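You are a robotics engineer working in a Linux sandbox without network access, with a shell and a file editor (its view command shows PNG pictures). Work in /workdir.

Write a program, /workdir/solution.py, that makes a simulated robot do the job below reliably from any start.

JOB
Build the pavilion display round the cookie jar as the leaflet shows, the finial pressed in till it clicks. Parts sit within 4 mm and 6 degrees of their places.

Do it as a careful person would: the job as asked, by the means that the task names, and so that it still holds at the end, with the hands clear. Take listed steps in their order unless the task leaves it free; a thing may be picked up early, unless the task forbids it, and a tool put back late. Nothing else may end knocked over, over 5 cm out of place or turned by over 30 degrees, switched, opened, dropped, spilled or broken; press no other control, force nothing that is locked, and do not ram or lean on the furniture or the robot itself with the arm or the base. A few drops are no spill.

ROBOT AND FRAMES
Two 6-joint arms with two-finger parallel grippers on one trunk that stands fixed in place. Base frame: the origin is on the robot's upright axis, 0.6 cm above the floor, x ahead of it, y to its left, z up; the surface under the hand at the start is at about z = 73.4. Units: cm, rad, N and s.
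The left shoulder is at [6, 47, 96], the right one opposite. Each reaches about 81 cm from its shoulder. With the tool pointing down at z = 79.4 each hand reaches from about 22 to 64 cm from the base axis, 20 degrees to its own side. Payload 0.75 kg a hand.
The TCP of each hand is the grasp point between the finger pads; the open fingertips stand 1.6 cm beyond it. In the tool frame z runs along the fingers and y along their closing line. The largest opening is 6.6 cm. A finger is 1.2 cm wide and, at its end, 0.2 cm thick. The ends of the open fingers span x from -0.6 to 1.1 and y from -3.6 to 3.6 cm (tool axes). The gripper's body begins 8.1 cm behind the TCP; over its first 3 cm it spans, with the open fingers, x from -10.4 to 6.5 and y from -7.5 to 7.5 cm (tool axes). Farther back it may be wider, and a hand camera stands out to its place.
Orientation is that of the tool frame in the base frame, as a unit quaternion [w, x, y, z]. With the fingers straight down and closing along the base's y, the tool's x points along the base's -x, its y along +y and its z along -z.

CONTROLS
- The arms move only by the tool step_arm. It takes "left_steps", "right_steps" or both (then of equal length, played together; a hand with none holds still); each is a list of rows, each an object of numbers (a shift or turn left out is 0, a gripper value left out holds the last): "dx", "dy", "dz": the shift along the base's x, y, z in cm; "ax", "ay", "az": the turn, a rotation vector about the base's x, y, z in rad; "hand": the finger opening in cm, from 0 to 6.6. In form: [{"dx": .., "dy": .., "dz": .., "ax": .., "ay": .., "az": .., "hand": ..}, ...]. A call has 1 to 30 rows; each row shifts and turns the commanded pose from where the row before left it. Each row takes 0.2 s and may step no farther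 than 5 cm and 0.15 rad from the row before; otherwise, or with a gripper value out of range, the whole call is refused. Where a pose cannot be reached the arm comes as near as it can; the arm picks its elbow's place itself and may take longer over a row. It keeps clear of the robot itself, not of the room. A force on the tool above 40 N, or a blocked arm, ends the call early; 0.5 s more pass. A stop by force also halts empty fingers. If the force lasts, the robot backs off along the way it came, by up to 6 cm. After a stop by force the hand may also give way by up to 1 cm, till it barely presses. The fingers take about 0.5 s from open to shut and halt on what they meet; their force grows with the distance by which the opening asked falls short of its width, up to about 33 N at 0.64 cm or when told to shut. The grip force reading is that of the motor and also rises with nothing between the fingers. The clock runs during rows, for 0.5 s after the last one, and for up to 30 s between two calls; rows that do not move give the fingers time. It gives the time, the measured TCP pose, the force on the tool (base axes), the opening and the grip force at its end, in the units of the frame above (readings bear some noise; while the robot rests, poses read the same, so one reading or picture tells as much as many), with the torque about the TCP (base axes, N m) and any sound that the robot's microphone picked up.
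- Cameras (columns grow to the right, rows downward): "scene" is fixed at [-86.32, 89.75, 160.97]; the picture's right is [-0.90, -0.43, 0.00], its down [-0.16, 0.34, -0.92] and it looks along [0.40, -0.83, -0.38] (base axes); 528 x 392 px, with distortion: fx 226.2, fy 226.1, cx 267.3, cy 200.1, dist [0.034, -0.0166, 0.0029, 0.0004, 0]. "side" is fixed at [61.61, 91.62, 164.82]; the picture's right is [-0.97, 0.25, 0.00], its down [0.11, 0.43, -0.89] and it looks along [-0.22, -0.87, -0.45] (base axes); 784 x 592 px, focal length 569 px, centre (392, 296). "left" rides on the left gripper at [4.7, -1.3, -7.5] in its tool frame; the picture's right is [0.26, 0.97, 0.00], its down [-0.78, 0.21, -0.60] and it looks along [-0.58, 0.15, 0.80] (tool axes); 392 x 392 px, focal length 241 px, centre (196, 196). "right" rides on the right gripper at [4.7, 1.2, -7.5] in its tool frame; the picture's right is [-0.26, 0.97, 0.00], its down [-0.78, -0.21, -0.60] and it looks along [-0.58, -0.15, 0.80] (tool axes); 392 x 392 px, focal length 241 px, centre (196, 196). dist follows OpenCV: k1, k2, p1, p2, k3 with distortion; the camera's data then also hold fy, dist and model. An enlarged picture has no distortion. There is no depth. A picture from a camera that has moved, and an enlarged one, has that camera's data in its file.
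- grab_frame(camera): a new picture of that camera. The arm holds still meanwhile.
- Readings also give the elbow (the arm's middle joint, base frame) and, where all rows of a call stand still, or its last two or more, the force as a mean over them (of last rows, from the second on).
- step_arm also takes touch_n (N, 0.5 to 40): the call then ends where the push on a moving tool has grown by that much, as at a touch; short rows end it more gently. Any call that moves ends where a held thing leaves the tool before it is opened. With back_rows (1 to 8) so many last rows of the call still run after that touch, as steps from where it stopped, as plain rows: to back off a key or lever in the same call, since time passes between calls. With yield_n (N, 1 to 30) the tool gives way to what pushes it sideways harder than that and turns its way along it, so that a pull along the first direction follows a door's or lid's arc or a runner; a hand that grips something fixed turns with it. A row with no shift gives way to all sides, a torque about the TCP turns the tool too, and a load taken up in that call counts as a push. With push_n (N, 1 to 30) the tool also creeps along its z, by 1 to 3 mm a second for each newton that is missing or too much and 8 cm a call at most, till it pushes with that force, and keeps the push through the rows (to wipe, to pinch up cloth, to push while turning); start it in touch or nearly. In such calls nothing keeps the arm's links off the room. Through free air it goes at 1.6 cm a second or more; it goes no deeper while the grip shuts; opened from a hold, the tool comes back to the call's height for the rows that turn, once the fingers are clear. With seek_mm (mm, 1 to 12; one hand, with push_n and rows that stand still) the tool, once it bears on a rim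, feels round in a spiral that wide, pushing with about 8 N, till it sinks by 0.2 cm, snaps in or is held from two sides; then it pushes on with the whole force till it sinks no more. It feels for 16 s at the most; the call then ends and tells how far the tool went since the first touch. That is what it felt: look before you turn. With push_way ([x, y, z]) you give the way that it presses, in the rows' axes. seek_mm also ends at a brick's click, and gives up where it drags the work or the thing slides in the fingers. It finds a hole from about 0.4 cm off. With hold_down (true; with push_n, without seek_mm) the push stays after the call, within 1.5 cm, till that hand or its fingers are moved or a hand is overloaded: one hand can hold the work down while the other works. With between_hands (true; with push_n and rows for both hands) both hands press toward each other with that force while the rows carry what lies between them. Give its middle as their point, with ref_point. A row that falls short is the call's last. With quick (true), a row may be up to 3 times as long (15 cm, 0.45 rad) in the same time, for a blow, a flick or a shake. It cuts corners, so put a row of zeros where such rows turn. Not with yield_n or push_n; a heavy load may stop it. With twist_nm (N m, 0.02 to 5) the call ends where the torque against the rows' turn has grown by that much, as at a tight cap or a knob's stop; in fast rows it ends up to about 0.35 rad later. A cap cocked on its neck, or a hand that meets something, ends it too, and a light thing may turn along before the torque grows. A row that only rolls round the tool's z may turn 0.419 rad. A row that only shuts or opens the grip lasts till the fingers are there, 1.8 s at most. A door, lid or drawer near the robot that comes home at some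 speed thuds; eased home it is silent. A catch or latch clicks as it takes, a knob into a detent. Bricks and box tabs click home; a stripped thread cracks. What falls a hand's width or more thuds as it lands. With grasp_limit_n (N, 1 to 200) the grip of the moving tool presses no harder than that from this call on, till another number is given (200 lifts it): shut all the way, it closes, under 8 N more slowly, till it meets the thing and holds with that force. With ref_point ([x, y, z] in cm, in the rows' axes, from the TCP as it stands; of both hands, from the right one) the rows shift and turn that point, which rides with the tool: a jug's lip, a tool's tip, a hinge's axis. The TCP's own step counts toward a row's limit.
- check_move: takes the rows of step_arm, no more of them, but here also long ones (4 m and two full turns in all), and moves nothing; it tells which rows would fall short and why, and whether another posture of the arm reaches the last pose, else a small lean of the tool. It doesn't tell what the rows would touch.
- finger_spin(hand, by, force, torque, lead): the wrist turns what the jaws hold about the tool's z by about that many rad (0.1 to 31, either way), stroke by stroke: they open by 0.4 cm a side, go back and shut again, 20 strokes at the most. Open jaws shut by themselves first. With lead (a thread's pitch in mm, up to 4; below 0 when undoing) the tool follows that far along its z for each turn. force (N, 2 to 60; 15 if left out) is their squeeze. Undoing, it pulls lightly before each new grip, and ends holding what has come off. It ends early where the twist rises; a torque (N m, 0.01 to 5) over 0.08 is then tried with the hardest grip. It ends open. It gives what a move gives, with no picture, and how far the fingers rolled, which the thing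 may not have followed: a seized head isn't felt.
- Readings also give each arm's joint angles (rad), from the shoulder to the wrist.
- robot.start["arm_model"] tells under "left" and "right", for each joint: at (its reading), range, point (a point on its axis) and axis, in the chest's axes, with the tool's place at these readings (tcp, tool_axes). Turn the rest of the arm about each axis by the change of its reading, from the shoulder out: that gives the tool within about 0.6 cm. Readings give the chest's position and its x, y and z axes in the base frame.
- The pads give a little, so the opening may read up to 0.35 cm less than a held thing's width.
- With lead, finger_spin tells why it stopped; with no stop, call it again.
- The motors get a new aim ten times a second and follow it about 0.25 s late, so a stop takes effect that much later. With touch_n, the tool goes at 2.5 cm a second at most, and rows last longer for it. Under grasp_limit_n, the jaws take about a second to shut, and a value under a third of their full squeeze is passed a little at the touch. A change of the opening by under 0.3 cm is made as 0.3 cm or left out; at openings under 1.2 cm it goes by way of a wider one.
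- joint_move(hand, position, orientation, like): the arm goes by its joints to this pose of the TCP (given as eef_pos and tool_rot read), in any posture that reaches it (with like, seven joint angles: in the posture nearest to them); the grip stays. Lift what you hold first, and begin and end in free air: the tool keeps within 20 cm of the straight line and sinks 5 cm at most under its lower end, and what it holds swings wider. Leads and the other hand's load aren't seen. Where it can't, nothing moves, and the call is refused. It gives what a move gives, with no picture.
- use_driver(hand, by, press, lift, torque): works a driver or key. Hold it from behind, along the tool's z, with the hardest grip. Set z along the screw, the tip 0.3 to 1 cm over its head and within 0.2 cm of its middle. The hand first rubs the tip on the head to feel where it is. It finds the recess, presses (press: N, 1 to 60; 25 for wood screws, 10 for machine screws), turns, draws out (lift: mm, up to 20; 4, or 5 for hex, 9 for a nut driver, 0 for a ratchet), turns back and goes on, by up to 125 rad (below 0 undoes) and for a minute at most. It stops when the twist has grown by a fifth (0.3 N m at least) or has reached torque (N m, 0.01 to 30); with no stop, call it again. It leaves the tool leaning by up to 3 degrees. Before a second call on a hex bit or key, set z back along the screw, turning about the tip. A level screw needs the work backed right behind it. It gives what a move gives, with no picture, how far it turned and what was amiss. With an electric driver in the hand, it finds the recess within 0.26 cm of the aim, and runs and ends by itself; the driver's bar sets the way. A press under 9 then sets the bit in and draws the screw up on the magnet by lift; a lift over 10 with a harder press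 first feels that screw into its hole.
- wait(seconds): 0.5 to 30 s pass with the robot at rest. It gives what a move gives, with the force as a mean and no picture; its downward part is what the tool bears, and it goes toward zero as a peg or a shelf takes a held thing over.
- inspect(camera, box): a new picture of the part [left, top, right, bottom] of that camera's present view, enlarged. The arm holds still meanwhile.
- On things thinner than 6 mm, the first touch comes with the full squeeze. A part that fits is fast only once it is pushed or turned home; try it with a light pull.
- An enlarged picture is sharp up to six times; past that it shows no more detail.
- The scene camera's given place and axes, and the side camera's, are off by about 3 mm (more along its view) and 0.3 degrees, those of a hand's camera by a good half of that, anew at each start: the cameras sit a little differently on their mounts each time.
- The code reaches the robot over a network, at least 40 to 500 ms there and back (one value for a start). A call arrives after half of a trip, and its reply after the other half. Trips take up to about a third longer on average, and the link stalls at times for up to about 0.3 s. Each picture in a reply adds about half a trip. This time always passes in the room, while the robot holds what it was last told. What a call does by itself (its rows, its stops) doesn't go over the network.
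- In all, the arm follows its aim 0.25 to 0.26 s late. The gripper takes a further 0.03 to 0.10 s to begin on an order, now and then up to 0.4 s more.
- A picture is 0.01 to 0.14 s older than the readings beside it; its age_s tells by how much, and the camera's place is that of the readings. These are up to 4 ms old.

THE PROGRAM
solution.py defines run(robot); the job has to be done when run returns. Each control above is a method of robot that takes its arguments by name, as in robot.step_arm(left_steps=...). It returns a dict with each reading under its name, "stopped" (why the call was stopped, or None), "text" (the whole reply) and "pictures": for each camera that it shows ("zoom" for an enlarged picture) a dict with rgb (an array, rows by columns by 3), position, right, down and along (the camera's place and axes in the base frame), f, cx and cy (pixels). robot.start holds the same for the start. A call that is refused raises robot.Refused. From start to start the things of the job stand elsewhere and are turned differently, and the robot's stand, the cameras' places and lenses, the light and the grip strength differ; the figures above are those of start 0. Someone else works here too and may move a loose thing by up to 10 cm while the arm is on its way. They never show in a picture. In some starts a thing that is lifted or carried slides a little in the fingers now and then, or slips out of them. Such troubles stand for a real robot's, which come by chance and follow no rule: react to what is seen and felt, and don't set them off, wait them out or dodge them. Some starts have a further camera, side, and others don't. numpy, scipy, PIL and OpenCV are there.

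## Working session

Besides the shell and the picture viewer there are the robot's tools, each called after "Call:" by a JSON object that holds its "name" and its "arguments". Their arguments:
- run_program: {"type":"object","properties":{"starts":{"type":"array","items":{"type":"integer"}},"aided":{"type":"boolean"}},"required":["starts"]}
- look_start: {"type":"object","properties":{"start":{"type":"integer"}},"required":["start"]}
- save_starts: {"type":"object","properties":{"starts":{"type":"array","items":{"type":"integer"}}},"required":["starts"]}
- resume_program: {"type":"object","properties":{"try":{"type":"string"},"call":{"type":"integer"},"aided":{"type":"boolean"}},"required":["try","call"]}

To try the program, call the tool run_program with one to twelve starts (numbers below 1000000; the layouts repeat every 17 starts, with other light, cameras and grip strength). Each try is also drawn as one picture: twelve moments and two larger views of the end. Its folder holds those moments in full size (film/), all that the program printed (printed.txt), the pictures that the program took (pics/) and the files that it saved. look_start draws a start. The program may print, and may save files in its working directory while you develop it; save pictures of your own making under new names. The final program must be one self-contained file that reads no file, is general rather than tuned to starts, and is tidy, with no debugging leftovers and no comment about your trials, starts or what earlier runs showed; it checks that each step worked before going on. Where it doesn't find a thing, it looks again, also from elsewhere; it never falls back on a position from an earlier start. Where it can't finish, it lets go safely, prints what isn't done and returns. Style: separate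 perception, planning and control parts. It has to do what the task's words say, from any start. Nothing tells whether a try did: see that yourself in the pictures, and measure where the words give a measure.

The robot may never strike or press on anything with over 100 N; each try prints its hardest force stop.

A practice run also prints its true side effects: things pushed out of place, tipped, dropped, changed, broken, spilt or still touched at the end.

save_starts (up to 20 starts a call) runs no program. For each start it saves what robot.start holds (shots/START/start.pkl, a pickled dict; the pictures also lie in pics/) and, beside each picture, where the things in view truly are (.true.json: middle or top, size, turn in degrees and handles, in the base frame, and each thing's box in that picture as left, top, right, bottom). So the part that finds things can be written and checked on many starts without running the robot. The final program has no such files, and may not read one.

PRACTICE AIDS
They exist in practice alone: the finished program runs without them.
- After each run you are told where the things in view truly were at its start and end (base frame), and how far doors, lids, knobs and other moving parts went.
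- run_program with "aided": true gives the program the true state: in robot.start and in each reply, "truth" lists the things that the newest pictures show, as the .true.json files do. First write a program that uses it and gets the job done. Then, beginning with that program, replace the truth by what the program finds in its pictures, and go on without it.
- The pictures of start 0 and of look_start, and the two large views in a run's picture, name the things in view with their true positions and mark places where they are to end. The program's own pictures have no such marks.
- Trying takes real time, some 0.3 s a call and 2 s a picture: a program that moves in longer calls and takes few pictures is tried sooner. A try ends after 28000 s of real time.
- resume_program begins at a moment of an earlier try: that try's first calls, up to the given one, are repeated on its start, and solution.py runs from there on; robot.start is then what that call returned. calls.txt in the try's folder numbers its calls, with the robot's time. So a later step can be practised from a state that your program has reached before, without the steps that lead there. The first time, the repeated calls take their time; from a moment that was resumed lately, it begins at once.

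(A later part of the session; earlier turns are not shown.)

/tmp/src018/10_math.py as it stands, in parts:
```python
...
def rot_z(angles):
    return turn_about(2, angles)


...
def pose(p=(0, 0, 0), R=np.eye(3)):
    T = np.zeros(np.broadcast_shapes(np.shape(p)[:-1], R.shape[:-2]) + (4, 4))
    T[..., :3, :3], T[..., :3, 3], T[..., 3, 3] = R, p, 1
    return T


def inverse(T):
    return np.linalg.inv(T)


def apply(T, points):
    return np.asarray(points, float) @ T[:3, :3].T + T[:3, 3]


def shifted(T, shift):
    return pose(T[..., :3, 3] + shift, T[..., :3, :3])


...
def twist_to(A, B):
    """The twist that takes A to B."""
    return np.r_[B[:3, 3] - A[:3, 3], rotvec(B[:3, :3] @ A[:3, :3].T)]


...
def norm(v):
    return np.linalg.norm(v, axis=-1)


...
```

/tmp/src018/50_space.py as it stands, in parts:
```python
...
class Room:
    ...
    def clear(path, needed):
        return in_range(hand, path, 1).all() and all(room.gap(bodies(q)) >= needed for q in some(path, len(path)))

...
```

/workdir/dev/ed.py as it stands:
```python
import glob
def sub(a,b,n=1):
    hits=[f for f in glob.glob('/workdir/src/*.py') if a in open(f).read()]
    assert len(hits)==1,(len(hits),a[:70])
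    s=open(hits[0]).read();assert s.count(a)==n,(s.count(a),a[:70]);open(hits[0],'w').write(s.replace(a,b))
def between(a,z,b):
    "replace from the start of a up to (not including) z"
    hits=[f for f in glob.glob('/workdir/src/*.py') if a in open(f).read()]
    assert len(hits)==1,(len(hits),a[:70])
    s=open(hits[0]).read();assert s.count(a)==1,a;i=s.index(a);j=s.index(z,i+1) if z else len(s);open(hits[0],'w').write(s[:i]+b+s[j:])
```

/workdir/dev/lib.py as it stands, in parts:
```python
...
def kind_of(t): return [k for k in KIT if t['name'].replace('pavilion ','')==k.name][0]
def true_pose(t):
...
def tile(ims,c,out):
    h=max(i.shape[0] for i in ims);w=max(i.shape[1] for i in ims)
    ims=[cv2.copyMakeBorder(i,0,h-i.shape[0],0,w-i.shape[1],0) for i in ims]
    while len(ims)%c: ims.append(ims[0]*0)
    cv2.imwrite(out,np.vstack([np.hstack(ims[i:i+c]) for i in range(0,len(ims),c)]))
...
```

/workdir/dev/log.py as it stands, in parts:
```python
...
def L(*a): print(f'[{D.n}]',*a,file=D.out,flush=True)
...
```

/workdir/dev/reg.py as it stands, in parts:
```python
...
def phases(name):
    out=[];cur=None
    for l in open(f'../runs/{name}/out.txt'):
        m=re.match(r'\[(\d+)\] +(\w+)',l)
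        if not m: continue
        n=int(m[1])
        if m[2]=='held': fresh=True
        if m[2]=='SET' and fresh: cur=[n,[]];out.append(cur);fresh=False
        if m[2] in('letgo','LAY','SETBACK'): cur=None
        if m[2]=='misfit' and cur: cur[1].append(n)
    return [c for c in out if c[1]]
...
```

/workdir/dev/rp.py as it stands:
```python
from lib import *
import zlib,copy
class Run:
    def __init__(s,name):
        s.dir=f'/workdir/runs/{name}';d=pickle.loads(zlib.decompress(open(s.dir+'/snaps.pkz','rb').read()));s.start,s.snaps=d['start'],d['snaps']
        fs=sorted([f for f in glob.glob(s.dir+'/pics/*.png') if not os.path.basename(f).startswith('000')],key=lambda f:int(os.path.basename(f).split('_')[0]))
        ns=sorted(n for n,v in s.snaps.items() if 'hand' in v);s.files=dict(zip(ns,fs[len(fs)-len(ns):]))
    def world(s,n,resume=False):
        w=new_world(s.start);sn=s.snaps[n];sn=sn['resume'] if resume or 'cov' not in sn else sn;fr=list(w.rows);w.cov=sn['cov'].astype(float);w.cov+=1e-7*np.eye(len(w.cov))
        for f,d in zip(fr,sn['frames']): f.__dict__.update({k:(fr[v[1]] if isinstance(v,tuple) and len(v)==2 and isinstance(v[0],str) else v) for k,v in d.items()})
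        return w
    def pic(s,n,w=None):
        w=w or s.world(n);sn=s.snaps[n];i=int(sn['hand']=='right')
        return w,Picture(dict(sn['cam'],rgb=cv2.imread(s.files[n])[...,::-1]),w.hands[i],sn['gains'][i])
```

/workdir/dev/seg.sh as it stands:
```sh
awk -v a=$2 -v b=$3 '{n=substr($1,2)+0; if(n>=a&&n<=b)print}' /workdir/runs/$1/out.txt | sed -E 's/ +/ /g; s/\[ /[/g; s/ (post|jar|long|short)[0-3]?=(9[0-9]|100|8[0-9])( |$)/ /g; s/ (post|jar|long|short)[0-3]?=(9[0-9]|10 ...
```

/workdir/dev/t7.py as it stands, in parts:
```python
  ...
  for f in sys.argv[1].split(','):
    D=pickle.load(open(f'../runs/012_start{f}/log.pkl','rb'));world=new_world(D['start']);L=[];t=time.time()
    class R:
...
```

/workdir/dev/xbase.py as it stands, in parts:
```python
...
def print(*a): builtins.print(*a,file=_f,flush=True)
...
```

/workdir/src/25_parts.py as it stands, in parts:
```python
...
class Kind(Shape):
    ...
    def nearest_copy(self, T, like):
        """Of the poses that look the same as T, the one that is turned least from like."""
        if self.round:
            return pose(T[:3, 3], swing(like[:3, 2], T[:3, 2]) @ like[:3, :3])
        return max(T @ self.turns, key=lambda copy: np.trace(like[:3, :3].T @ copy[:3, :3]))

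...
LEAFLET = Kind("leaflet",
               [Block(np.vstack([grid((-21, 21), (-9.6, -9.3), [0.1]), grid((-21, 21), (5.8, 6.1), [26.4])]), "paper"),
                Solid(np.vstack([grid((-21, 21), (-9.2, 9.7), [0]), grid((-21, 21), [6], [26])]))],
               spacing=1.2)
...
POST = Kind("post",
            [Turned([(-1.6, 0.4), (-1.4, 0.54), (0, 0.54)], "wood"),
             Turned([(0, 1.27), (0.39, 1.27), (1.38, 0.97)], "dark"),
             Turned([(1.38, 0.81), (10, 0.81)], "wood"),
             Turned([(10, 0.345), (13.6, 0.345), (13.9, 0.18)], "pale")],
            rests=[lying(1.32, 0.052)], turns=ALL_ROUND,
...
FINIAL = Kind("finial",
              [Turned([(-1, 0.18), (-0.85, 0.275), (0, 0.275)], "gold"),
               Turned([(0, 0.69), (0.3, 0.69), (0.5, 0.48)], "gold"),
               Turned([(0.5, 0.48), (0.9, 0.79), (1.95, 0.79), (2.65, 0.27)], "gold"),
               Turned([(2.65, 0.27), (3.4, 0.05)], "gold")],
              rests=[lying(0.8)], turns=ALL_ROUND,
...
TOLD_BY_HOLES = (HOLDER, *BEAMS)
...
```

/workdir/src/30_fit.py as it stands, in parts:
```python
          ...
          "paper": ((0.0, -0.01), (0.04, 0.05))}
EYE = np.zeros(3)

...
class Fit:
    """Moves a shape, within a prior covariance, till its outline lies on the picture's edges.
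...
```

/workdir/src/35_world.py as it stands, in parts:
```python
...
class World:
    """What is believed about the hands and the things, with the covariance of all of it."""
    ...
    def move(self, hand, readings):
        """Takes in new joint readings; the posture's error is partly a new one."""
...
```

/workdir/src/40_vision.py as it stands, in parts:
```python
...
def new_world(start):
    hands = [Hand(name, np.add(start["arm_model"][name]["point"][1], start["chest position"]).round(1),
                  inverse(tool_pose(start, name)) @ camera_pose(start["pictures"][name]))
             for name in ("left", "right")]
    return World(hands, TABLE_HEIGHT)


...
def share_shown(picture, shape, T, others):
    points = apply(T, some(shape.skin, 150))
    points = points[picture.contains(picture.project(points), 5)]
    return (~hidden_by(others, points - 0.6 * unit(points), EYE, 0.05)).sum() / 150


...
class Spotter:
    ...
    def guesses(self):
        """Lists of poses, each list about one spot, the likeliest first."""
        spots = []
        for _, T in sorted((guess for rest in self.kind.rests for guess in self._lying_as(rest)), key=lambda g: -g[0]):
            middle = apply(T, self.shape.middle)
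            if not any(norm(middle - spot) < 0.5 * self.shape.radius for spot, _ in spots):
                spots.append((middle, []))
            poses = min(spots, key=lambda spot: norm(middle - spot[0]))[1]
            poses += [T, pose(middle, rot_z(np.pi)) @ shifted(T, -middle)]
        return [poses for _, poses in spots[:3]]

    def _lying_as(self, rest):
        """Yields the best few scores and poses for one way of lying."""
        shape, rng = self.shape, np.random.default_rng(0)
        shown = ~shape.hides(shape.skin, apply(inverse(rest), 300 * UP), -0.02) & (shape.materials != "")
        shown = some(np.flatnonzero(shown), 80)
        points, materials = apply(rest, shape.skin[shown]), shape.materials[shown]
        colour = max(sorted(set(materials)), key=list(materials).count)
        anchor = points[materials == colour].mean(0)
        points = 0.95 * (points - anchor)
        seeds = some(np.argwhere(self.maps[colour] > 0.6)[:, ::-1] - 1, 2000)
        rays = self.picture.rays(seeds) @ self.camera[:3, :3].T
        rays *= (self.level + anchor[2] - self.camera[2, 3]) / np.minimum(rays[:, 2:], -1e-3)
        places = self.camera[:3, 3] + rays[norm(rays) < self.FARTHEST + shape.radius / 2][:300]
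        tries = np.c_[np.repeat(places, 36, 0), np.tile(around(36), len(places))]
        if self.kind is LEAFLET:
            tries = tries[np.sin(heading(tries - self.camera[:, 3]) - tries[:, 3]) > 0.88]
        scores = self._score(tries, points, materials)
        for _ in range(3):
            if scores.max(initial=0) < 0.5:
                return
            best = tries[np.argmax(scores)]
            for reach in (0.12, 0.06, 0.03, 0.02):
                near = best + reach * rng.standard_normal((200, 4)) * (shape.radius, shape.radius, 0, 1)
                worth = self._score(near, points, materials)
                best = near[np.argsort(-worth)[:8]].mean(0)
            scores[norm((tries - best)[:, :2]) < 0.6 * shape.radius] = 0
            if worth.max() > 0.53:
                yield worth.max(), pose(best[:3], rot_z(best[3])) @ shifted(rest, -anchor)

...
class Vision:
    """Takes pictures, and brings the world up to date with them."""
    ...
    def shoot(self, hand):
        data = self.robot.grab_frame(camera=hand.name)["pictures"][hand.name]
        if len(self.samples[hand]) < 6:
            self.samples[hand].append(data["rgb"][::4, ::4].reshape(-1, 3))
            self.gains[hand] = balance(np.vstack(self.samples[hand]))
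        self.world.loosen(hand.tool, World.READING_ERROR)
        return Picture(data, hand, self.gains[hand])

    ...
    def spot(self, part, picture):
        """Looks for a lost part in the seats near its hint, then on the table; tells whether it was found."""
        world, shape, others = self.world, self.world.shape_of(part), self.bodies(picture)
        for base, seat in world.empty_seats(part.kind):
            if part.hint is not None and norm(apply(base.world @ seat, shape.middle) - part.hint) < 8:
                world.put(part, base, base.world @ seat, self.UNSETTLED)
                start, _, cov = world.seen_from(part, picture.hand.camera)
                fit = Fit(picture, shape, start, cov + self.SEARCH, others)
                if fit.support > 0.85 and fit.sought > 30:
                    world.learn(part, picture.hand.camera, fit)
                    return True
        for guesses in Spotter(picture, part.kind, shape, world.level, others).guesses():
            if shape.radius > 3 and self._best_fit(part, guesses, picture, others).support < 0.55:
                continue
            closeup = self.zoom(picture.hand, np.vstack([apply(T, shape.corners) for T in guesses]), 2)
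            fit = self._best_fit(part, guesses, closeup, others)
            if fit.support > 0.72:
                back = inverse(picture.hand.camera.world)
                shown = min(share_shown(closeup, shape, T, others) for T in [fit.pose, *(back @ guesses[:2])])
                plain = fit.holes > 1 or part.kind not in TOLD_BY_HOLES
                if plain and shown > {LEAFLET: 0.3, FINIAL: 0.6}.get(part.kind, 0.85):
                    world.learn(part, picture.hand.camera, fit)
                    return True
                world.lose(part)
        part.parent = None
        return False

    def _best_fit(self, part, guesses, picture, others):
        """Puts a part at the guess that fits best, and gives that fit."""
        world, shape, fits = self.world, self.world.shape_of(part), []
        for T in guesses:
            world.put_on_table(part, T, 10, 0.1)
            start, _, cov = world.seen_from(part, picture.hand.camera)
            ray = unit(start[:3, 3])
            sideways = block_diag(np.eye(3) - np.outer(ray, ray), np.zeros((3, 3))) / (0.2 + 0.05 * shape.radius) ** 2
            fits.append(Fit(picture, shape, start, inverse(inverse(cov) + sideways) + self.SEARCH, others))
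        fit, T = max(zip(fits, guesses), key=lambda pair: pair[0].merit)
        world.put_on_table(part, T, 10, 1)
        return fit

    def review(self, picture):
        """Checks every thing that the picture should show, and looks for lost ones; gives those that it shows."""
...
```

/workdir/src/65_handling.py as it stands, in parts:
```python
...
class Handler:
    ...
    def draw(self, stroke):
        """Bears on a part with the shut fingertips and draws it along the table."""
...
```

View /tmp/m.png

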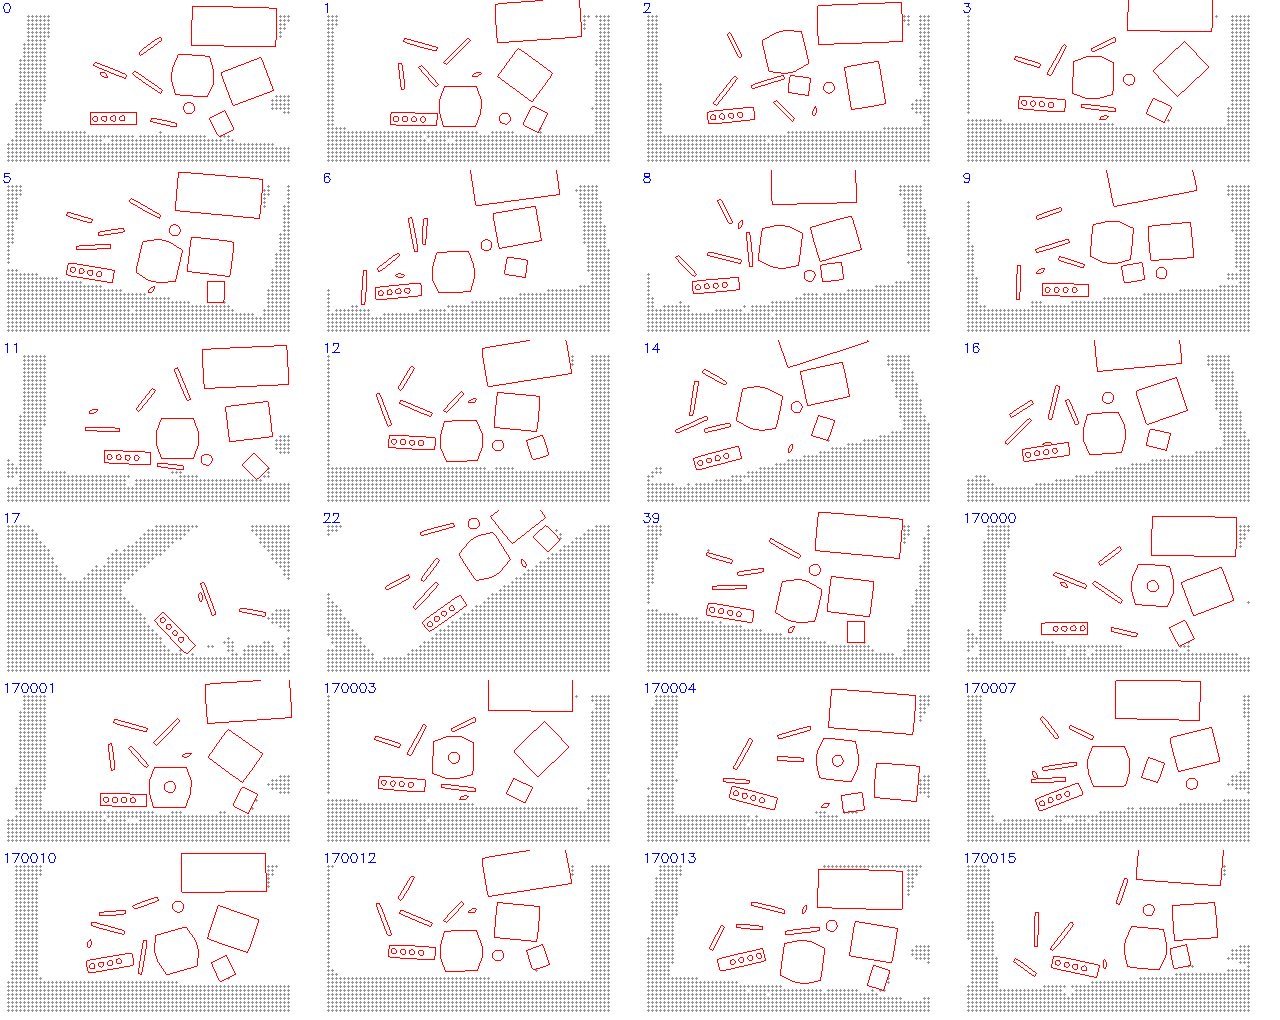

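```bash
cd /workdir/dev; grep -l "log.pkl" t*.py | tr '\n' ' '; ls ../runs/*/log.pkl | tr '\n' ' ' | sed 's/..\/runs\///g; s/\/log.pkl//g'; echo; cat $(grep -l "'big'" t*.py | tail -1); sh seg.sh 018_start170000 0 50 600 | grep -i "holder"| cut -c1-300; sh seg.sh 018_start170013 0 62 600 | grep -i "holder" | cut -c1-300
```

```text
t10.py t11.py t2.py t7.py 004_start0 004_start15 004_start4 005_start0 006_start0 006_start10 006_start15 010_start0 010_start14 010_start5 010_start7 012_start13 012_start17 012_start19 012_start22 012_start28 012_start29 012_start31 012_start33 012_start4 012_start7 
from lib import *
def errs(world,truth):
    o=[]
    for p in world.parts:
        if p.kind is POST: continue
        if not p.known: o.append(p.kind.name+' LOST');continue
        c=[true_pose(t) for t in truth if kind_of(t) is p.kind]
        if not c: o.append(p.kind.name+' ?');continue
        T=min(c,key=lambda T:norm(T[:3,3]-p.world[:3,3]));T=p.kind.nearest_copy(T,p.world);e=twist_to(T,p.world)
        o.append(f"{p.kind.name[:4]} {norm(e[:2]):.1f}/{np.degrees(norm(e[3:])):.0f}")
    return '; '.join(o)+f' dz {e[2]:.2f}'
if __name__=='__main__':
  ims=[];F=[];V='-v' in sys.argv
  _l=World.learn
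  def learn(s,f,c,fit): F.append(fit);_l(s,f,c,fit)
  World.learn=learn
  _t=Vision.track
  def tr(s,p,pic):
      r=_t(s,p,pic)
      if r is False: L.append(f'!{p.kind.name[:6]}')
      elif r and V: L.append(f'{p.kind.name[:6]}={F[-1].support*100:.0f}')
      return r
  Vision.track=tr
  _s=Vision.spot
  def sp(s,p,pic):
      r=_s(s,p,pic)
      if r: L.append(f'{p.kind.name[:6].upper()}{F[-1].support*100:.0f}')
      return r
  Vision.spot=sp
  Z=[];_b=Vision._best_fit;_i=Fit.__init__;A=[]
  def ini(s,*a): _i(s,*a);A.append(s)
  Fit.__init__=ini
  def bf(s,p,G,pic,o):
      A.clear();r=_b(s,p,G,pic,o)
      if pic.f>250 and any(k in p.kind.name for k in sys.argv[2:]) and (r.support>.72 or '-a' in sys.argv):
          for x in A: im=draw(pic,[x],.8);cv2.putText(im,f'{f} {i} {x.found:.0f}/{x.sought} {x is r}',(3,14),0,.5,(255,0,0));Z.append(im)
      return r
  Vision._best_fit=bf
  for f in sys.argv[1].split(','):
    D=pickle.load(open(f'../runs/012_start{f}/log.pkl','rb'));world=new_world(D['start']);L=[];t=time.time()
    class R:
        start=D['start']
        def grab_frame(s,camera): return {'pictures':{camera:e}}
        def inspect(s,camera,box):
            big=cv2.imdecode(e['big'],1)[...,::-1];k=392/(box[2]-box[0]);L.append('z')
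            return {'pictures':{'zoom':dict(rgb=cv2.resize(big[3*box[1]:3*box[3],3*box[0]:3*box[2]],(392,392),interpolation=cv2.INTER_CUBIC if k>3 else cv2.INTER_AREA),f=e['f']*k,cx=(e['cx']-box[0])*k,cy=(e['cy']-box[1])*k)}}
    v=Vision(R(),world);done=set()
    for i,e in enumerate(D['log']):
        F.clear();L.append(f'|{i}')
        for h,q in zip(world.hands,e['q']): world.move(h,q)
        h=world.hands[e['h']=='right'];pic=v.shoot(h)
        if h not in done and v.find_fingers(pic): done.add(h)
        v.review(pic);ims.append(draw(pic,[x for x in F if x.scan.picture.f==pic.f],1.25))
    print(f,f'{time.time()-t:.0f}s',*L)
    print('   ',errs(world,D['start']['truth']+sum([e['truth'] for e in D['log']],[])),*[np.degrees(h.offsets).round(1) for h in world.hands])
  tile(ims[:12],4,'../pics/m.png')
  if Z: tile(Z[:24],6,'../pics/m2.png')
[34] see #31r plinth=92w wide=87w steep=83w jar=100w long0=100w short0=96w short1=100w #31nospot:holder51/90 #31SPOT:long1100/99(0.0,-0.0,0.0) #31SPOT:finial98/52(-0.0,-0.0,0.0)
[37] LOSE holder
[37] see #36nospot:holder97/286
[42] see #41l plinth=87w/0.92(-0.0,-1.1,-0.1) leafle=99/0.32 wide=94w jar=100w long0=98w long1=98w short0=100w short1=100w finial=79w #41SPOT:holder88/374(-0.2,4.6,-0.0)
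[44] see #44l holder=71w post0=75 post1=79 post2=76 long0=99w long1=98w finial=92w
[46] see #46l holder=61w/0.25(-0.1,4.6,-0.1) long0=100w long1=100w finial=94w
[50] see #50l holder?9w long1=100w/0.27(0.1,0.1,-0.1) finial=71w
[12] LOSE holder
[14] see #8nospot:holder87/117 #8SPOT:jar100/83(0.2,-0.6,-0.1)
[46] LOSE holder
[49] see #45nospot:holder88/304 #45SPOT:long1100/132(-0.2,-0.1,0.1) #45SPOT:short0100/103(-0.2,-0.1,0.1) #45nospot:short155/51
[53] see #52l plinth=100w/3.75(-1.4,-0.1,0.1) leafle=94w/0.23 wide=93w jar=100w long0=77w long1=100w short0=99w finial=90w #52SPOT:holder88/394(-1.0,4.2,0.1)
[56] see #55l plinth=100w holder=64w post0=71 post2=69 post3?50 long0=90w long1=100w short0=97w finial=87w #55SPOT:short1100/110(0.1,-0.2,0.1)
[58] see #58l plinth=78 holder?54w long0=100w long1=100w short0=98w short1=96w
[60] see #60l holder?36 short0=99/0.22(0.1,-0.4,0.1) short1=96w
[62] see #62l holder?36w short1=97w
```

```bash
cd /workdir/dev; python - <<'E'
from ed import *
sub('''            poses = min(spots, key=lambda spot: norm(middle - spot[0]))[1]
            poses += [T, pose(middle, rot_z(np.pi)) @ shifted(T, -middle)]
        return [poses for _, poses in spots[:3]]
''','''            min(spots, key=lambda spot: norm(middle - spot[0]))[1].extend([T, *self._reversals(T)])
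        return [poses for _, poses in spots[:3]]

    def _reversals(self, T):
        """A pose turned end for end about the shape's middle and, if that lies elsewhere, about its top's."""
        corners, middle = apply(T, self.shape.corners), apply(T, self.shape.middle)
        top = corners[corners[:, 2] > corners[:, 2].max() - 0.2].mean(0)
        pivots = [middle, top] if norm((top - middle)[:2]) > 1 else [middle]
        return [pose(pivot, rot_z(np.pi)) @ shifted(T, -pivot) for pivot in pivots]
''')
sub('*(back @ guesses[:2])]','*(back @ guesses[:1])]')
E
cat > sv.py <<'E'
from rp import *
def errs(world,truth):
    o=[];E=[]
    for p in world.parts:
        if p.kind is POST: continue
        if not p.known: o.append(p.kind.name+' LOST');continue
        c=[true_pose(t) for t in truth if kind_of(t) is p.kind]
        if not c: continue
        T=min(c,key=lambda T:norm(T[:3,3]-p.world[:3,3]));T=p.kind.nearest_copy(T,p.world);E.append((p,twist_to(T,p.world)))
    m=np.median([e[:2] for p,e in E],0)
    for p,e in E:
        if p.kind is not LEAFLET and (norm(e[:2]-m)>.9 or norm(e[3:])>.12): o.append(f"{p.kind.name} BAD {norm(e[:2]-m):.1f}/{np.degrees(norm(e[3:])):.0f}")
    return '; '.join(o)
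F=[];_l=World.learn
def learn(s,f,c,fit): F.append(fit);_l(s,f,c,fit)
World.learn=learn
_t=Vision.track
def tr(s,p,pic):
    r=_t(s,p,pic)
    if r is False: L.append(f'!{p.kind.name[:6]}')
    return r
Vision.track=tr
_s=Vision.spot
def sp(s,p,pic):
    r=_s(s,p,pic)
    if r and p.kind in TOLD_BY_HOLES: L.append(f'{i}{p.kind.name[:2].upper()}{F[-1].support*100:.0f}h{F[-1].holes:.0f}')
    return r
Vision.spot=sp
for name in sys.argv[1:]:
    R=Run(name);end=int([l for l in open(R.dir+'/out.txt') if 'SURVEYED' in l][0].split(']')[0][1:]);ns=[n for n in sorted(R.files) if n<=end]
    world=new_world(R.start);L=[];t=time.time();groups=[]
    for n in ns:
        d=dict(R.snaps[n]['cam'],rgb=cv2.imread(R.files[n])[...,::-1],n=n,h=R.snaps[n]['hand'],q=[h.readings for h in R.world(n).hands])
        if groups and np.allclose(groups[-1][0]['q'],d['q']): groups[-1].append(d)
        else: groups.append([d])
    class Rb:
        start=R.start
        def grab_frame(s,camera): return {'pictures':{camera:g[0]}}
        def inspect(s,camera,box):
            e=g[0];k=392/(box[2]-box[0]);o=dict(f=e['f']*k,cx=(e['cx']-box[0])*k,cy=(e['cy']-box[1])*k,rgb=np.zeros((392,392,3),np.uint8))
            for z in sorted(g,key=lambda z:z['f']):
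                s=o['f']/z['f'];cv2.warpAffine(np.ascontiguousarray(z['rgb']),np.array([[s,0,o['cx']-.5-s*(z['cx']-.5)],[0,s,o['cy']-.5-s*(z['cy']-.5)]]),(392,392),o['rgb'],cv2.INTER_CUBIC,cv2.BORDER_TRANSPARENT)
            return {'pictures':{'zoom':o}}
    v=Vision(Rb(),world)
    for i,g in enumerate(groups):
        for h,q in zip(world.hands,g[0]['q']): world.move(h,q)
        v.review(v.shoot(world.hands[g[0]['h']=='right']))
    print(name,*L,'=>',errs(world,R.start['truth']+sum([R.snaps[n]['truth'] for n in ns],[])),flush=True)
E
(python sv.py $(cd ../runs; ls -d 017_* 016_start1* | sort -V) > /tmp/a.txt 2>&1 & python sv.py $(cd ../runs; ls -d 018_* 016_start[247] | sort -V) > /tmp/b.txt 2>&1; wait); cat /tmp/a.txt /tmp/b.txt
```

```text
016_start1 5LO100h10 5SH100h10 6SH100h10 7LO100h10 8PO97h37 => 
016_start10 3SH100h10 5LO100h10 5SH100h10 6LO97h6 7PO95h39 => 
016_start13 5LO94h10 5LO100h10 5SH98h10 7PO94h38 8SH100h10 => 
017_start0 0SH100h10 3SH100h10 5LO92h5 6LO100h10 7PO94h27 => steep roof LOST
017_start1 5LO100h10 5SH100h10 6SH100h8 7LO100h10 8PO99h44 => 
017_start2 0SH100h10 5LO100h10 7SH100h10 8PO97h33 8LO100h10 => 
017_start3 0LO99h9 3SH100h10 7LO99h9 8SH100h10 => post holder LOST
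017_start5 3LO100h10 5SH100h10 6LO80h4 7PO92h36 8SH100h10 => 
017_start6 6LO100h10 6SH100h10 8PO95h32 10SH100h10 11LO99h8 => 
017_start8 5LO100h7 7SH100h10 8LO100h10 11PO96h40 => short beam LOST
017_start9 5LO100h5 5SH100h10 7PO92h35 7SH100h10 9LO100h10 => 
017_start11 0LO100h10 0SH90h10 5SH100h10 6PO92h33 6LO100h10 => finial BAD 1.8/90
017_start12 5SH100h10 6LO100h10 7SH100h10 8PO88h34 8LO100h10 => 
017_start14 0LO100h10 7SH100h10 8PO90h28 8SH100h10 9LO100h9 => post holder BAD 4.4/179
017_start16 5SH100h10 6LO100h10 8PO98h33 8SH100h10 9LO99h9 => 
016_start2 0SH100h10 5LO99h9 7SH100h10 8PO99h36 8LO100h10 => 
016_start4 3LO98h9 !cookie 6LO100h9 6SH100h10 7PO98h37 8SH96h8 => 
016_start7 7SH100h10 8PO97h35 8LO100h10 8SH100h10 9LO99h10 => finial BAD 1.4/90
018_start17 0LO100h10 1SH100h10 7PO95h45 => plinth LOST; wide roof LOST; steep roof LOST; cookie jar LOST; long beam LOST; short beam LOST; post holder BAD 1.0/2; short beam BAD 1.2/3
018_start22 3LO100h8 5LO100h10 5SH99h10 6PO95h43 8SH100h10 => 
018_start39 3LO100h10 5SH100h10 6LO100h8 7SH100h10 8PO95h39 => 
018_start170000 0SH98h9 3SH100h10 4LO100h10 5LO99h9 7PO88h23 => post holder BAD 4.5/180
018_start170001 0LO99h10 3LO100h10 5SH100h10 5SH100h10 7PO94h30 => 
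018_start170003 0LO100h10 3SH100h10 7LO100h10 8SH100h10 10PO84h39 => 
018_start170004 3LO100h10 5LO100h8 !cookie 6SH100h10 7PO97h34 8SH100h10 => 
018_start170007 !leafle 5SH100h10 6LO100h8 7SH100h10 8PO97h41 8LO94h8 => finial BAD 1.3/91
018_start170010 3SH100h10 5LO99h10 5SH100h10 6LO98h7 7PO98h36 => 
018_start170012 5SH100h10 6LO100h10 7SH100h10 8LO100h10 => post holder LOST
018_start170013 5LO99h9 5LO78h10 6SH100h10 7PO98h40 8SH100h10 => 
018_start170015 0SH100h10 6LO100h10 7PO97h36 8LO100h10 9SH100h10 => 
```

```bash
cd /workdir; grep -n '"dark"' src/*.py | cut -c1-170; sed -n '/^class Hole/,/^class Shape/p' src/20_solids.py; sed -n '/^class Shape/,$p' src/20_solids.py
```

```text
src/20_solids.py:103:    material = "dark"
src/25_parts.py:72:             Turned([(0, 1.27), (0.39, 1.27), (1.38, 0.97)], "dark"),
src/25_parts.py:132:    return [Block(blade, "dark"), Solid(root)]
src/30_fit.py:26:    if material == "dark":
src/30_fit.py:108:            if material == "dark":
src/30_fit.py:180:        self.holes = (self.hits - np.clip((scan.scale - 6) / 16, 0, 0.5))[scan.materials == "dark"].sum()
class Hole:
    """A chamfered bore in a face that looks along +z or -z; it shows as a dark spot."""

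    material = "dark"

    def __init__(self, mouth, radius, chamfer, facing=1):
        self.mouth = np.array(mouth, float)
        self.radius, self.chamfer, self.out = radius, chamfer, facing * UP

    def outline(self, eye, spacing):
        if unit(eye - self.mouth) @ self.out < 0.3:
            return
        points, tangents, radial = circle(self.mouth - self.chamfer * self.out, self.radius,
                                          min(spacing, self.radius * 0.6))
        rays = eye - points
        points = points + rays * (self.chamfer / (rays @ self.out))[:, None]
        keep = norm(points - self.mouth) < self.radius + self.chamfer
        yield points[keep], tangents[keep], radial[keep]


def segment(a, b, normal, spacing, trim):
    way, length = unit(b - a), norm(b - a) - 2 * trim
    count = max(int(length / spacing + 0.7), 0)
    along = trim + (np.arange(count) + 0.5) * length / max(count, 1)
    return a + along[:, None] * way, np.tile(way, (count, 1)), np.tile(normal, (count, 1))


def circle(centre, radius, spacing):
    axes = rot_z(around(max(int(2 * np.pi * radius / spacing), 6)))
    return centre + radius * axes[..., 0], axes[..., 1], axes[..., 0]


def loft(*sections):
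    """The corners of rectangular sections, each (z, half length, half width)."""
    return np.vstack([grid((-x, x), (-y, y), [z]) for z, x, y in sections])


def ribs(foot, head, radius):
    """The rods along the four sloping edges of a roof, from one section to another."""
    return [Turned([(0, radius), (norm(b - a), radius)], "tile", pose(a, swing(UP, b - a)))
            for a, b in zip(loft(foot), loft(head))]


def passes(body, rays, eye, swell):
    """Whether each ray from the eye passes through the bounding sphere of a solid or shape."""
    to = body.middle - eye
    return to @ to - np.maximum(rays @ to, 0) ** 2 < (body.radius + 2 * abs(swell)) ** 2


class Shape:
class Shape:
    """Solids and holes in one frame, and a skin of points on them."""

    def __init__(self, solids, holes=(), spacing=0.6):
        self.solids, self.holes = list(solids), list(holes)
        self._enclose(np.vstack([s.corners for s in self.solids]))
        skins = [s.surface(spacing) for s in self.solids]
        self.skin = np.vstack(skins)
        self.materials = np.repeat([s.material or "" for s in self.solids], [len(s) for s in skins])

    def _enclose(self, corners):
        self.corners, self.low, self.high = corners, corners.min(0), corners.max(0)
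        self.middle = (self.low + self.high) / 2
        self.radius = norm(corners - self.middle).max()

    def gap(self, points, most):
        """A lower bound, capped at most, on the distance to the nearest of the points."""
        points = points[((points > self.low - most) & (points < self.high + most)).all(1)]
        return min(s.distance(points).min(initial=most) for s in self.solids) if len(points) else most

    def hides(self, points, eye, swell, material=None):
        hidden = np.zeros(len(points), bool)
        rays = unit(points - eye)
        if passes(self, rays, eye, swell).any():
            for solid in self.solids:
                if material in (None, solid.material):
                    near = passes(solid, rays, eye, swell) & ~hidden
                    if near.any():
                        hidden[near] = solid.hides(points[near], eye, swell)
        return hidden

    def runs(self, eye, spacing):
        return [(*run, np.full(len(run[0]), feature.material))
                for feature in self.solids + self.holes if feature.material
                for run in feature.outline(eye, spacing)]

    def outline(self, eye, spacing):
        """Points, tangents, normals, materials and edge numbers of what shows from the eye."""
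        runs = [(*np.zeros((3, 0, 3)), np.full(0, ""))] + self.runs(eye, spacing)
        columns = [np.concatenate(c) for c in zip(*runs)]
        columns.append(np.repeat(np.arange(len(runs)), [len(run[0]) for run in runs]))
        shown = ~self.hides(columns[0], eye, -0.01)
        return [c[shown] for c in columns]


class Group(Shape):
    """Bodies, each (shape, pose), that are looked for as one."""

    def __init__(self, bodies):
        self.bodies = bodies
        self._enclose(np.vstack([apply(T, shape.corners) for shape, T in bodies]))
        self.skin = np.vstack([apply(T, shape.skin) for shape, T in bodies])
        self.materials = np.concatenate([shape.materials for shape, _ in bodies])

    def hides(self, points, eye, swell, material=None):
        return hidden_by(self.bodies, points, eye, swell, material)

    def runs(self, eye, spacing):
        return [(apply(T, points), tangents @ T[:3, :3].T, normals @ T[:3, :3].T, materials)
                for shape, T in self.bodies
                for points, tangents, normals, materials in shape.runs(apply(inverse(T), eye), spacing)]


def hidden_by(bodies, points, eye, swell, material=None):
    """Whether any of the bodies, each (shape, pose), lies between each point and the eye."""
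    hidden = np.zeros(len(points), bool)
    for shape, T in bodies:
        R, origin = T[:3, :3], T[:3, 3]
        hidden |= shape.hides((points - origin) @ R, (eye - origin) @ R, swell, material)
    return hidden
```

```bash
cd /workdir/dev; python - <<'E'
from ed import *
sub('''    material = "dark"
''','''    material = "hole"
''')
sub('if material == "dark":','if material in DARK:',2)
sub('[scan.materials == "dark"]','[scan.materials == "hole"]')
sub('EYE = np.zeros(3)','DARK = ("dark", "hole")\nEYE = np.zeros(3)')
E
python - <<'E'
s=open('sv.py').read()
s=s.replace("for name in sys.argv[1:]:","""Z=[];A=[];_b=Vision._best_fit;_i=Fit.__init__
def ini(s,*a): _i(s,*a);A.append(s)
Fit.__init__=ini
def bf(s,p,G,pic,o):
    A.clear();r=_b(s,p,G,pic,o)
    if os.environ.get('K','#') in p.kind.name and r.support>.72:
        print(' ',i,round(pic.f),[f'{x.support:.2f}/{x.sought}/h{x.holes:.0f}/s{x.strength:.2f}'+'*'*(x is r) for x in A]);Z[:]=[draw(pic,[x],1) for x in A]
    return r
Vision._best_fit=bf
for name in sys.argv[1:]:""")+"if Z: tile(Z[:6],3,'/tmp/m.png')\n"
open('sv.py','w').write(s)
E
K=holder python sv.py 017_start3 018_start170012 017_start14 018_start170000
```

```text
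  8 241 ['0.71/141/h0/s1.43', '0.92/120/h10/s1.89*', '0.56/166/h-0/s1.13']
  8 497 ['0.76/280/h0/s1.58', '0.98/227/h6/s2.05*', '0.62/319/h-4/s1.30']
  9 241 ['0.84/147/h0/s2.04', '0.74/113/h1/s1.74', '0.84/166/h1/s2.01*']
  9 480 ['0.84/263/h0/s1.99', '0.73/199/h-2/s1.69', '0.86/290/h-3/s1.99*']
  10 241 ['0.81/123/h1/s1.85', '0.93/151/h2/s2.15*', '0.87/97/h0/s2.10']
  10 492 ['0.79/227/h-4/s1.68', '0.90/284/h2/s1.96*', '0.79/193/h0/s1.75']
  10 241 ['0.56/49/h1/s1.23', '0.81/55/h0/s1.84*', '0.67/29/h0/s1.61']
  11 241 ['0.79/127/h0/s1.60', '0.83/150/h0/s1.75*', '0.85/102/h0/s1.79']
  11 617 ['0.83/291/h-5/s1.62', '0.88/357/h0/s1.79*', '0.82/243/h0/s1.65']
017_start3 0LO99h9 3SH100h10 7LO99h9 8SH100h10 => post holder LOST
  7 241 ['0.84/107/h10/s1.73*', '0.62/136/h2/s1.20', '0.72/87/h0/s1.54']
  7 583 ['0.97/242/h5/s2.18*', '0.69/297/h-1/s1.53', '0.88/200/h0/s1.99']
  8 241 ['0.70/194/h1/s1.32', '0.86/186/h10/s1.69*', '0.62/214/h-0/s1.16']
  8 497 ['0.70/372/h-0/s1.41', '0.89/353/h6/s1.84*', '0.64/405/h-4/s1.26']
  8 241 ['0.77/113/h0/s1.54', '0.66/92/h0/s1.35', '0.74/136/h0/s1.46*']
  8 500 ['0.81/228/h0/s1.68*', '0.77/176/h-4/s1.53', '0.78/258/h-4/s1.59']
  9 241 ['0.70/163/h0/s1.64', '0.59/196/h0/s1.36', '0.84/144/h0/s1.93*']
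  9 528 ['0.79/318/h-4/s1.81', '0.64/389/h0/s1.46', '0.93/288/h0/s2.09*']
  10 241 ['0.77/84/h0/s1.78', '0.90/104/h0/s2.10*', '0.84/60/h0/s1.92']
  10 587 ['0.89/189/h-5/s1.85', '0.95/246/h0/s2.03*', '0.84/151/h0/s1.83']
  11 241 ['0.73/74/h0/s1.45', '0.89/89/h0/s1.89*', '0.74/55/h0/s1.59']
  11 727 ['0.73/197/h-5/s1.40', '0.87/259/h0/s1.73*', '0.72/161/h0/s1.40']
018_start170012 5SH100h10 6LO100h10 7SH100h10 8LO100h10 => post holder LOST
  8 241 ['0.52/157/h5/s1.01', '0.48/171/h0/s0.98', '0.75/124/h0/s1.62*']
  8 566 ['0.82/328/h-5/s1.73', '0.90/376/h0/s1.91*', '0.62/291/h0/s1.24']
  9 241 ['0.87/136/h3/s1.96', '0.92/162/h0/s2.15*', '0.87/125/h0/s2.05']
  9 446 ['0.82/232/h-2/s1.80', '0.89/282/h0/s2.01*', '0.85/206/h0/s1.88']
  10 241 ['0.91/33/h0/s2.19', '0.90/32/h0/s2.10', '0.97/32/h0/s2.33*']
  10 413 ['0.88/60/h0/s2.00', '0.88/60/h0/s2.01', '0.93/61/h0/s2.13*']
  11 241 ['0.81/159/h1/s1.57', '0.85/192/h0/s1.72*', '0.83/148/h0/s1.59']
  11 487 ['0.80/307/h-4/s1.37', '0.85/372/h0/s1.56*', '0.81/291/h0/s1.39']
017_start14 0LO100h10 7SH100h10 8SH100h10 9LO100h9 => post holder LOST
  6 241 ['0.67/141/h0/s1.41', '0.87/119/h10/s1.87*', '0.52/163/h-0/s1.13']
  6 562 ['0.76/318/h0/s1.53', '0.98/256/h5/s1.99*', '0.65/349/h-5/s1.39']
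  7 241 ['0.67/169/h0/s1.35', '0.73/194/h-1/s1.51*', '0.70/157/h0/s1.42']
  7 511 ['0.78/335/h-4/s1.57', '0.88/374/h-5/s1.79*', '0.80/320/h0/s1.63']
  8 241 ['0.85/180/h2/s1.75*', '0.75/162/h0/s1.59', '0.72/208/h-0/s1.46']
  8 492 ['0.82/356/h-0/s1.51*', '0.76/315/h-4/s1.42', '0.72/394/h-4/s1.35']
  9 241 ['0.74/34/h0/s1.66', '0.74/34/h0/s1.66*', '0.73/33/h0/s1.67']
018_start170000 0SH98h9 3SH100h10 4LO100h10 5LO99h9 => post holder LOST
```

View /tmp/m.png

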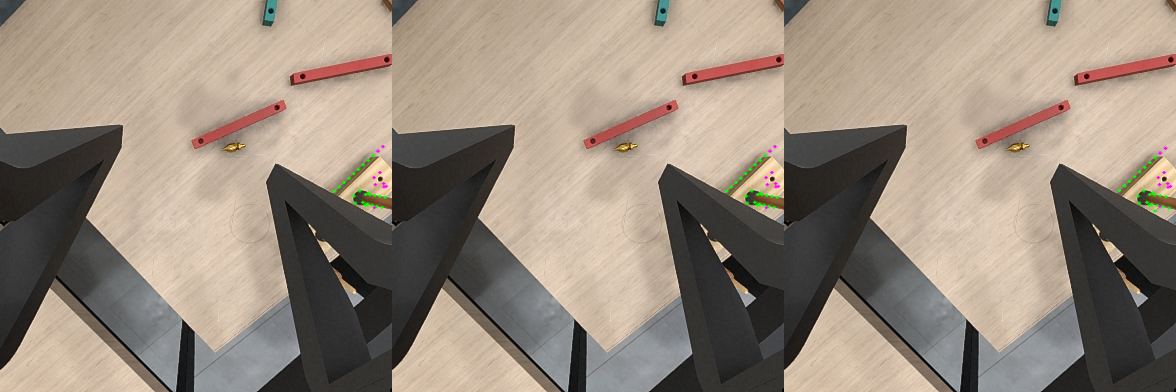

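```bash
cd /workdir/dev; python - <<'E'
from ed import *
sub('.extend([T, *self._reversals(T)])','.extend(self._lookalikes(T))')
between('    def _reversals(self, T):','    def _lying_as','''    def _lookalikes(self, T):
        """A pose, also turned end for end about the shape's top, if that is off its middle, and about its middle."""
        corners, middle, poses = apply(T, self.shape.corners), apply(T, self.shape.middle), [T]
        top = corners[corners[:, 2] > corners[:, 2].max() - 0.2].mean(0)
        for pivot in [top, middle] if norm((top - middle)[:2]) > 1 else [middle]:
            poses += [pose(pivot, rot_z(np.pi)) @ shifted(each, -pivot) for each in poses]
        return poses

''')
between('''                back = inverse(picture.hand.camera.world)
                shown = min(''','''                    world.learn(part, picture.hand.camera, fit)
                    return True
                world.lose''','''                if self._beyond_doubt(part.kind, fit, share_shown(closeup, shape, fit.pose, others)):
''')
sub('''    def _best_fit(self''','''    @staticmethod
    def _beyond_doubt(kind, fit, shown):
        """Whether a good fit takes in enough of a thing to tell how it lies."""
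        if kind in TOLD_BY_HOLES:
            return fit.holes > 2 and fit.support > 0.8 and shown > 0.45
        return shown > {LEAFLET: 0.3, FINIAL: 0.6}.get(kind, 0.85)

    def _best_fit(self''')
E
(python sv.py $(cd ../runs; ls -d 017_* 016_start1* | sort -V) > /tmp/a.txt 2>&1 & python sv.py $(cd ../runs; ls -d 018_* 016_start[247] | sort -V) > /tmp/b.txt 2>&1; wait); cat /tmp/a.txt /tmp/b.txt | sed -E 's/ [0-9]+(LO|SH)(100|9[0-9])h(10|9|8)//g'
```

```text
016_start1 3LO100h5 7PO98h5 => 
016_start10 0LO100h5 0SH100h5 6PO86h5 => 
016_start13 0LO98h5 6PO97h5 => 
017_start0 0SH100h5 5LO91h5 6PO96h5 => steep roof LOST
017_start1 0SH100h5 3LO100h5 7PO98h5 => 
017_start2 6SH100h5 7PO96h5 7LO100h6 => 
017_start3 5LO100h5 8PO98h6 => 
017_start5 0LO100h5 5LO96h5 7PO92h6 7SH100h7 => 
017_start6 8PO95h6 8SH100h5 => 
017_start8 5LO100h7 8PO98h6 => short beam LOST
017_start9 5LO100h6 7PO93h5 => 
017_start11 0SH89h10 0SH100h5 5LO99h5 6PO92h6 => finial BAD 1.8/90
017_start12 0LO100h4 7PO92h6 => 
017_start14 8PO98h6 8LO100h5 => 
017_start16 7PO98h5 8LO100h5 => 
016_start2 6SH98h5 7PO97h5 => 
016_start4 0LO82h5 5LO100h5 5SH100h5 6PO98h6 6SH94h5 => cookie jar BAD 19.9/88
016_start7 5SH99h5 8PO97h7 => finial BAD 1.4/90
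018_start17 0LO100h5 !long b 1LO100h5 1SH97h5 !finial => plinth LOST; leaflet LOST; wide roof LOST; steep roof LOST; post holder LOST; short beam LOST; finial LOST
018_start22 0PO97h5 6SH100h5 => 
018_start39 0LO100h5 5LO100h5 7PO91h6 => 
018_start170000 0SH100h5 6PO98h5 => 
018_start170001 6PO98h6 => 
018_start170003 0SH100h5 6LO100h5 8PO98h6 => 
018_start170004 0LO100h5 6PO94h6 6SH100h5 => 
018_start170007 3SH100h4 5LO92h5 6LO100h5 6SH93h5 7PO96h5 => finial BAD 1.2/91
018_start170010 0LO100h5 0SH100h5 6PO88h5 => 
018_start170012 5LO100h5 7PO96h6 => 
018_start170013 0LO97h5 6PO93h5 => 
018_start170015 5LO100h5 6PO97h6 6LO100h5 8SH100h5 => 
```

```bash
cd /workdir/dev; sed -i 's/Z\[:\]=\[draw(pic,\[x\],1) for x in A\]/Z.append(draw(pic,[r],1))/' sv.py; K=jar python sv.py 016_start4 018_start170004; cp /tmp/m.png /tmp/m1.png; K=steep python sv.py 017_start0; K=short python sv.py 017_start8
```

```text
  5 241 ['0.84/12/h0/s1.92*', '0.49/25/h0/s1.10', '0.10/33/h0/s0.13', '0.11/34/h0/s0.14']
  5 241 ['0.69/21/h0/s1.77', '0.77/34/h0/s1.86*', '0.02/22/h0/s0.04', '0.01/34/h0/s0.01']
  5 241 ['0.72/22/h0/s1.63', '0.81/34/h0/s1.70*', '0.00/22/h0/s0.00', '0.00/34/h0/s0.00']
  5 807 ['0.79/38/h0/s1.92*', '0.65/60/h0/s1.47', '0.01/38/h0/s0.01', '0.01/60/h0/s0.01']
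016_start4 0LO82h5 5LO100h5 5SH100h5 6PO98h6 6SH94h5 => cookie jar BAD 19.9/88
  5 241 ['0.82/22/h0/s1.98', '0.82/34/h0/s1.82*', '0.00/22/h0/s0.00', '0.00/34/h0/s0.00']
  5 241 ['0.71/21/h0/s1.82', '0.78/34/h0/s1.92*', '0.00/21/h0/s0.00', '0.00/34/h0/s0.00']
  5 241 ['0.77/22/h0/s1.70', '0.90/34/h0/s2.04*', '0.00/21/h0/s0.00', '0.00/34/h0/s0.00']
  6 241 ['0.78/17/h0/s1.75*', '0.65/28/h0/s1.23', '0.00/6/h0/s0.00', '0.00/6/h0/s0.00']
  7 241 ['1.00/22/h0/s2.56', '0.97/34/h0/s2.35', '0.08/34/h0/s0.14', '0.08/22/h0/s0.12', '1.00/34/h0/s2.52*', '1.00/34/h0/s2.52', '1.00/34/h0/s2.53', '1.00/34/h0/s2.53', '1.00/34/h0/s2.52', '1.00/34/h0/s2.52']
  7 1166 ['0.75/41/h0/s1.37', '0.65/59/h0/s1.12', '0.07/65/h0/s0.10', '0.08/44/h0/s0.12', '0.62/64/h0/s0.97', '0.57/65/h0/s0.92', '0.73/64/h0/s1.05*', '0.67/64/h0/s1.00', '0.65/65/h0/s0.99', '0.64/64/h0/s1.00']
018_start170004 0LO100h5 5LO100h8 5SH99h9 6PO94h6 6SH100h5 => 
  0 241 ['0.93/57/h8/s2.23*', '0.93/57/h8/s2.23']
  0 750 ['0.96/140/h5/s2.35*', '0.96/140/h5/s2.35']
  1 241 ['0.93/30/h0/s2.15*', '0.93/30/h0/s2.15', '0.18/32/h0/s0.33', '0.18/32/h0/s0.33', '0.21/30/h0/s0.41', '0.21/30/h0/s0.41']
  1 680 ['0.81/97/h2/s2.06*', '0.81/97/h2/s2.06', '0.22/78/h0/s0.31', '0.22/78/h0/s0.31', '0.13/94/h-2/s0.22', '0.13/94/h-2/s0.22']
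017_start0 0SH100h10 0SH100h5 5LO91h5 6PO96h5 6LO100h10 => steep roof LOST
  6 241 ['1.00/12/h0/s2.48', '1.00/12/h0/s2.48', '0.99/23/h10/s2.27*', '0.99/23/h10/s2.27']
  6 1211 ['0.99/38/h0/s2.10', '0.99/38/h0/s2.10', '0.99/48/h5/s2.25*', '0.99/48/h5/s2.25']
  6 241 ['1.00/12/h0/s2.48', '1.00/12/h0/s2.48', '0.99/23/h10/s2.27*', '0.99/23/h10/s2.27']
  6 1211 ['0.99/38/h0/s2.10', '0.99/38/h0/s2.10', '0.99/48/h5/s2.25*', '0.99/48/h5/s2.25']
  7 241 ['1.00/36/h0/s2.72', '1.00/36/h0/s2.72', '0.91/56/h15/s2.19', '0.91/56/h15/s2.19*', '0.85/36/h0/s2.14', '0.85/36/h0/s2.14', '0.85/36/h0/s2.17', '0.85/36/h0/s2.17', '0.57/56/h2/s1.44', '0.57/56/h2/s1.44', '0.65/56/h9/s1.56', '0.65/56/h9/s1.56']
  7 1196 ['1.00/104/h0/s2.41', '1.00/104/h0/s2.41', '1.00/124/h10/s2.48*', '1.00/124/h10/s2.48', '0.80/102/h0/s1.81', '0.80/102/h0/s1.81', '0.75/104/h0/s1.71', '0.75/104/h0/s1.71', '0.68/122/h-10/s1.52', '0.68/122/h-10/s1.52', '0.63/126/h-8/s1.47', '0.63/126/h-8/s1.47']
  11 241 ['1.00/36/h0/s2.53', '1.00/36/h0/s2.53', '0.99/56/h20/s2.58*', '0.99/56/h20/s2.58', '0.72/36/h0/s1.84', '0.72/36/h0/s1.84', '0.78/36/h0/s1.90', '0.78/36/h0/s1.90', '0.46/56/h0/s1.17', '0.46/56/h0/s1.17']
017_start8 5LO100h7 7SH100h10 8PO98h6 8LO100h10 => short beam LOST
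```

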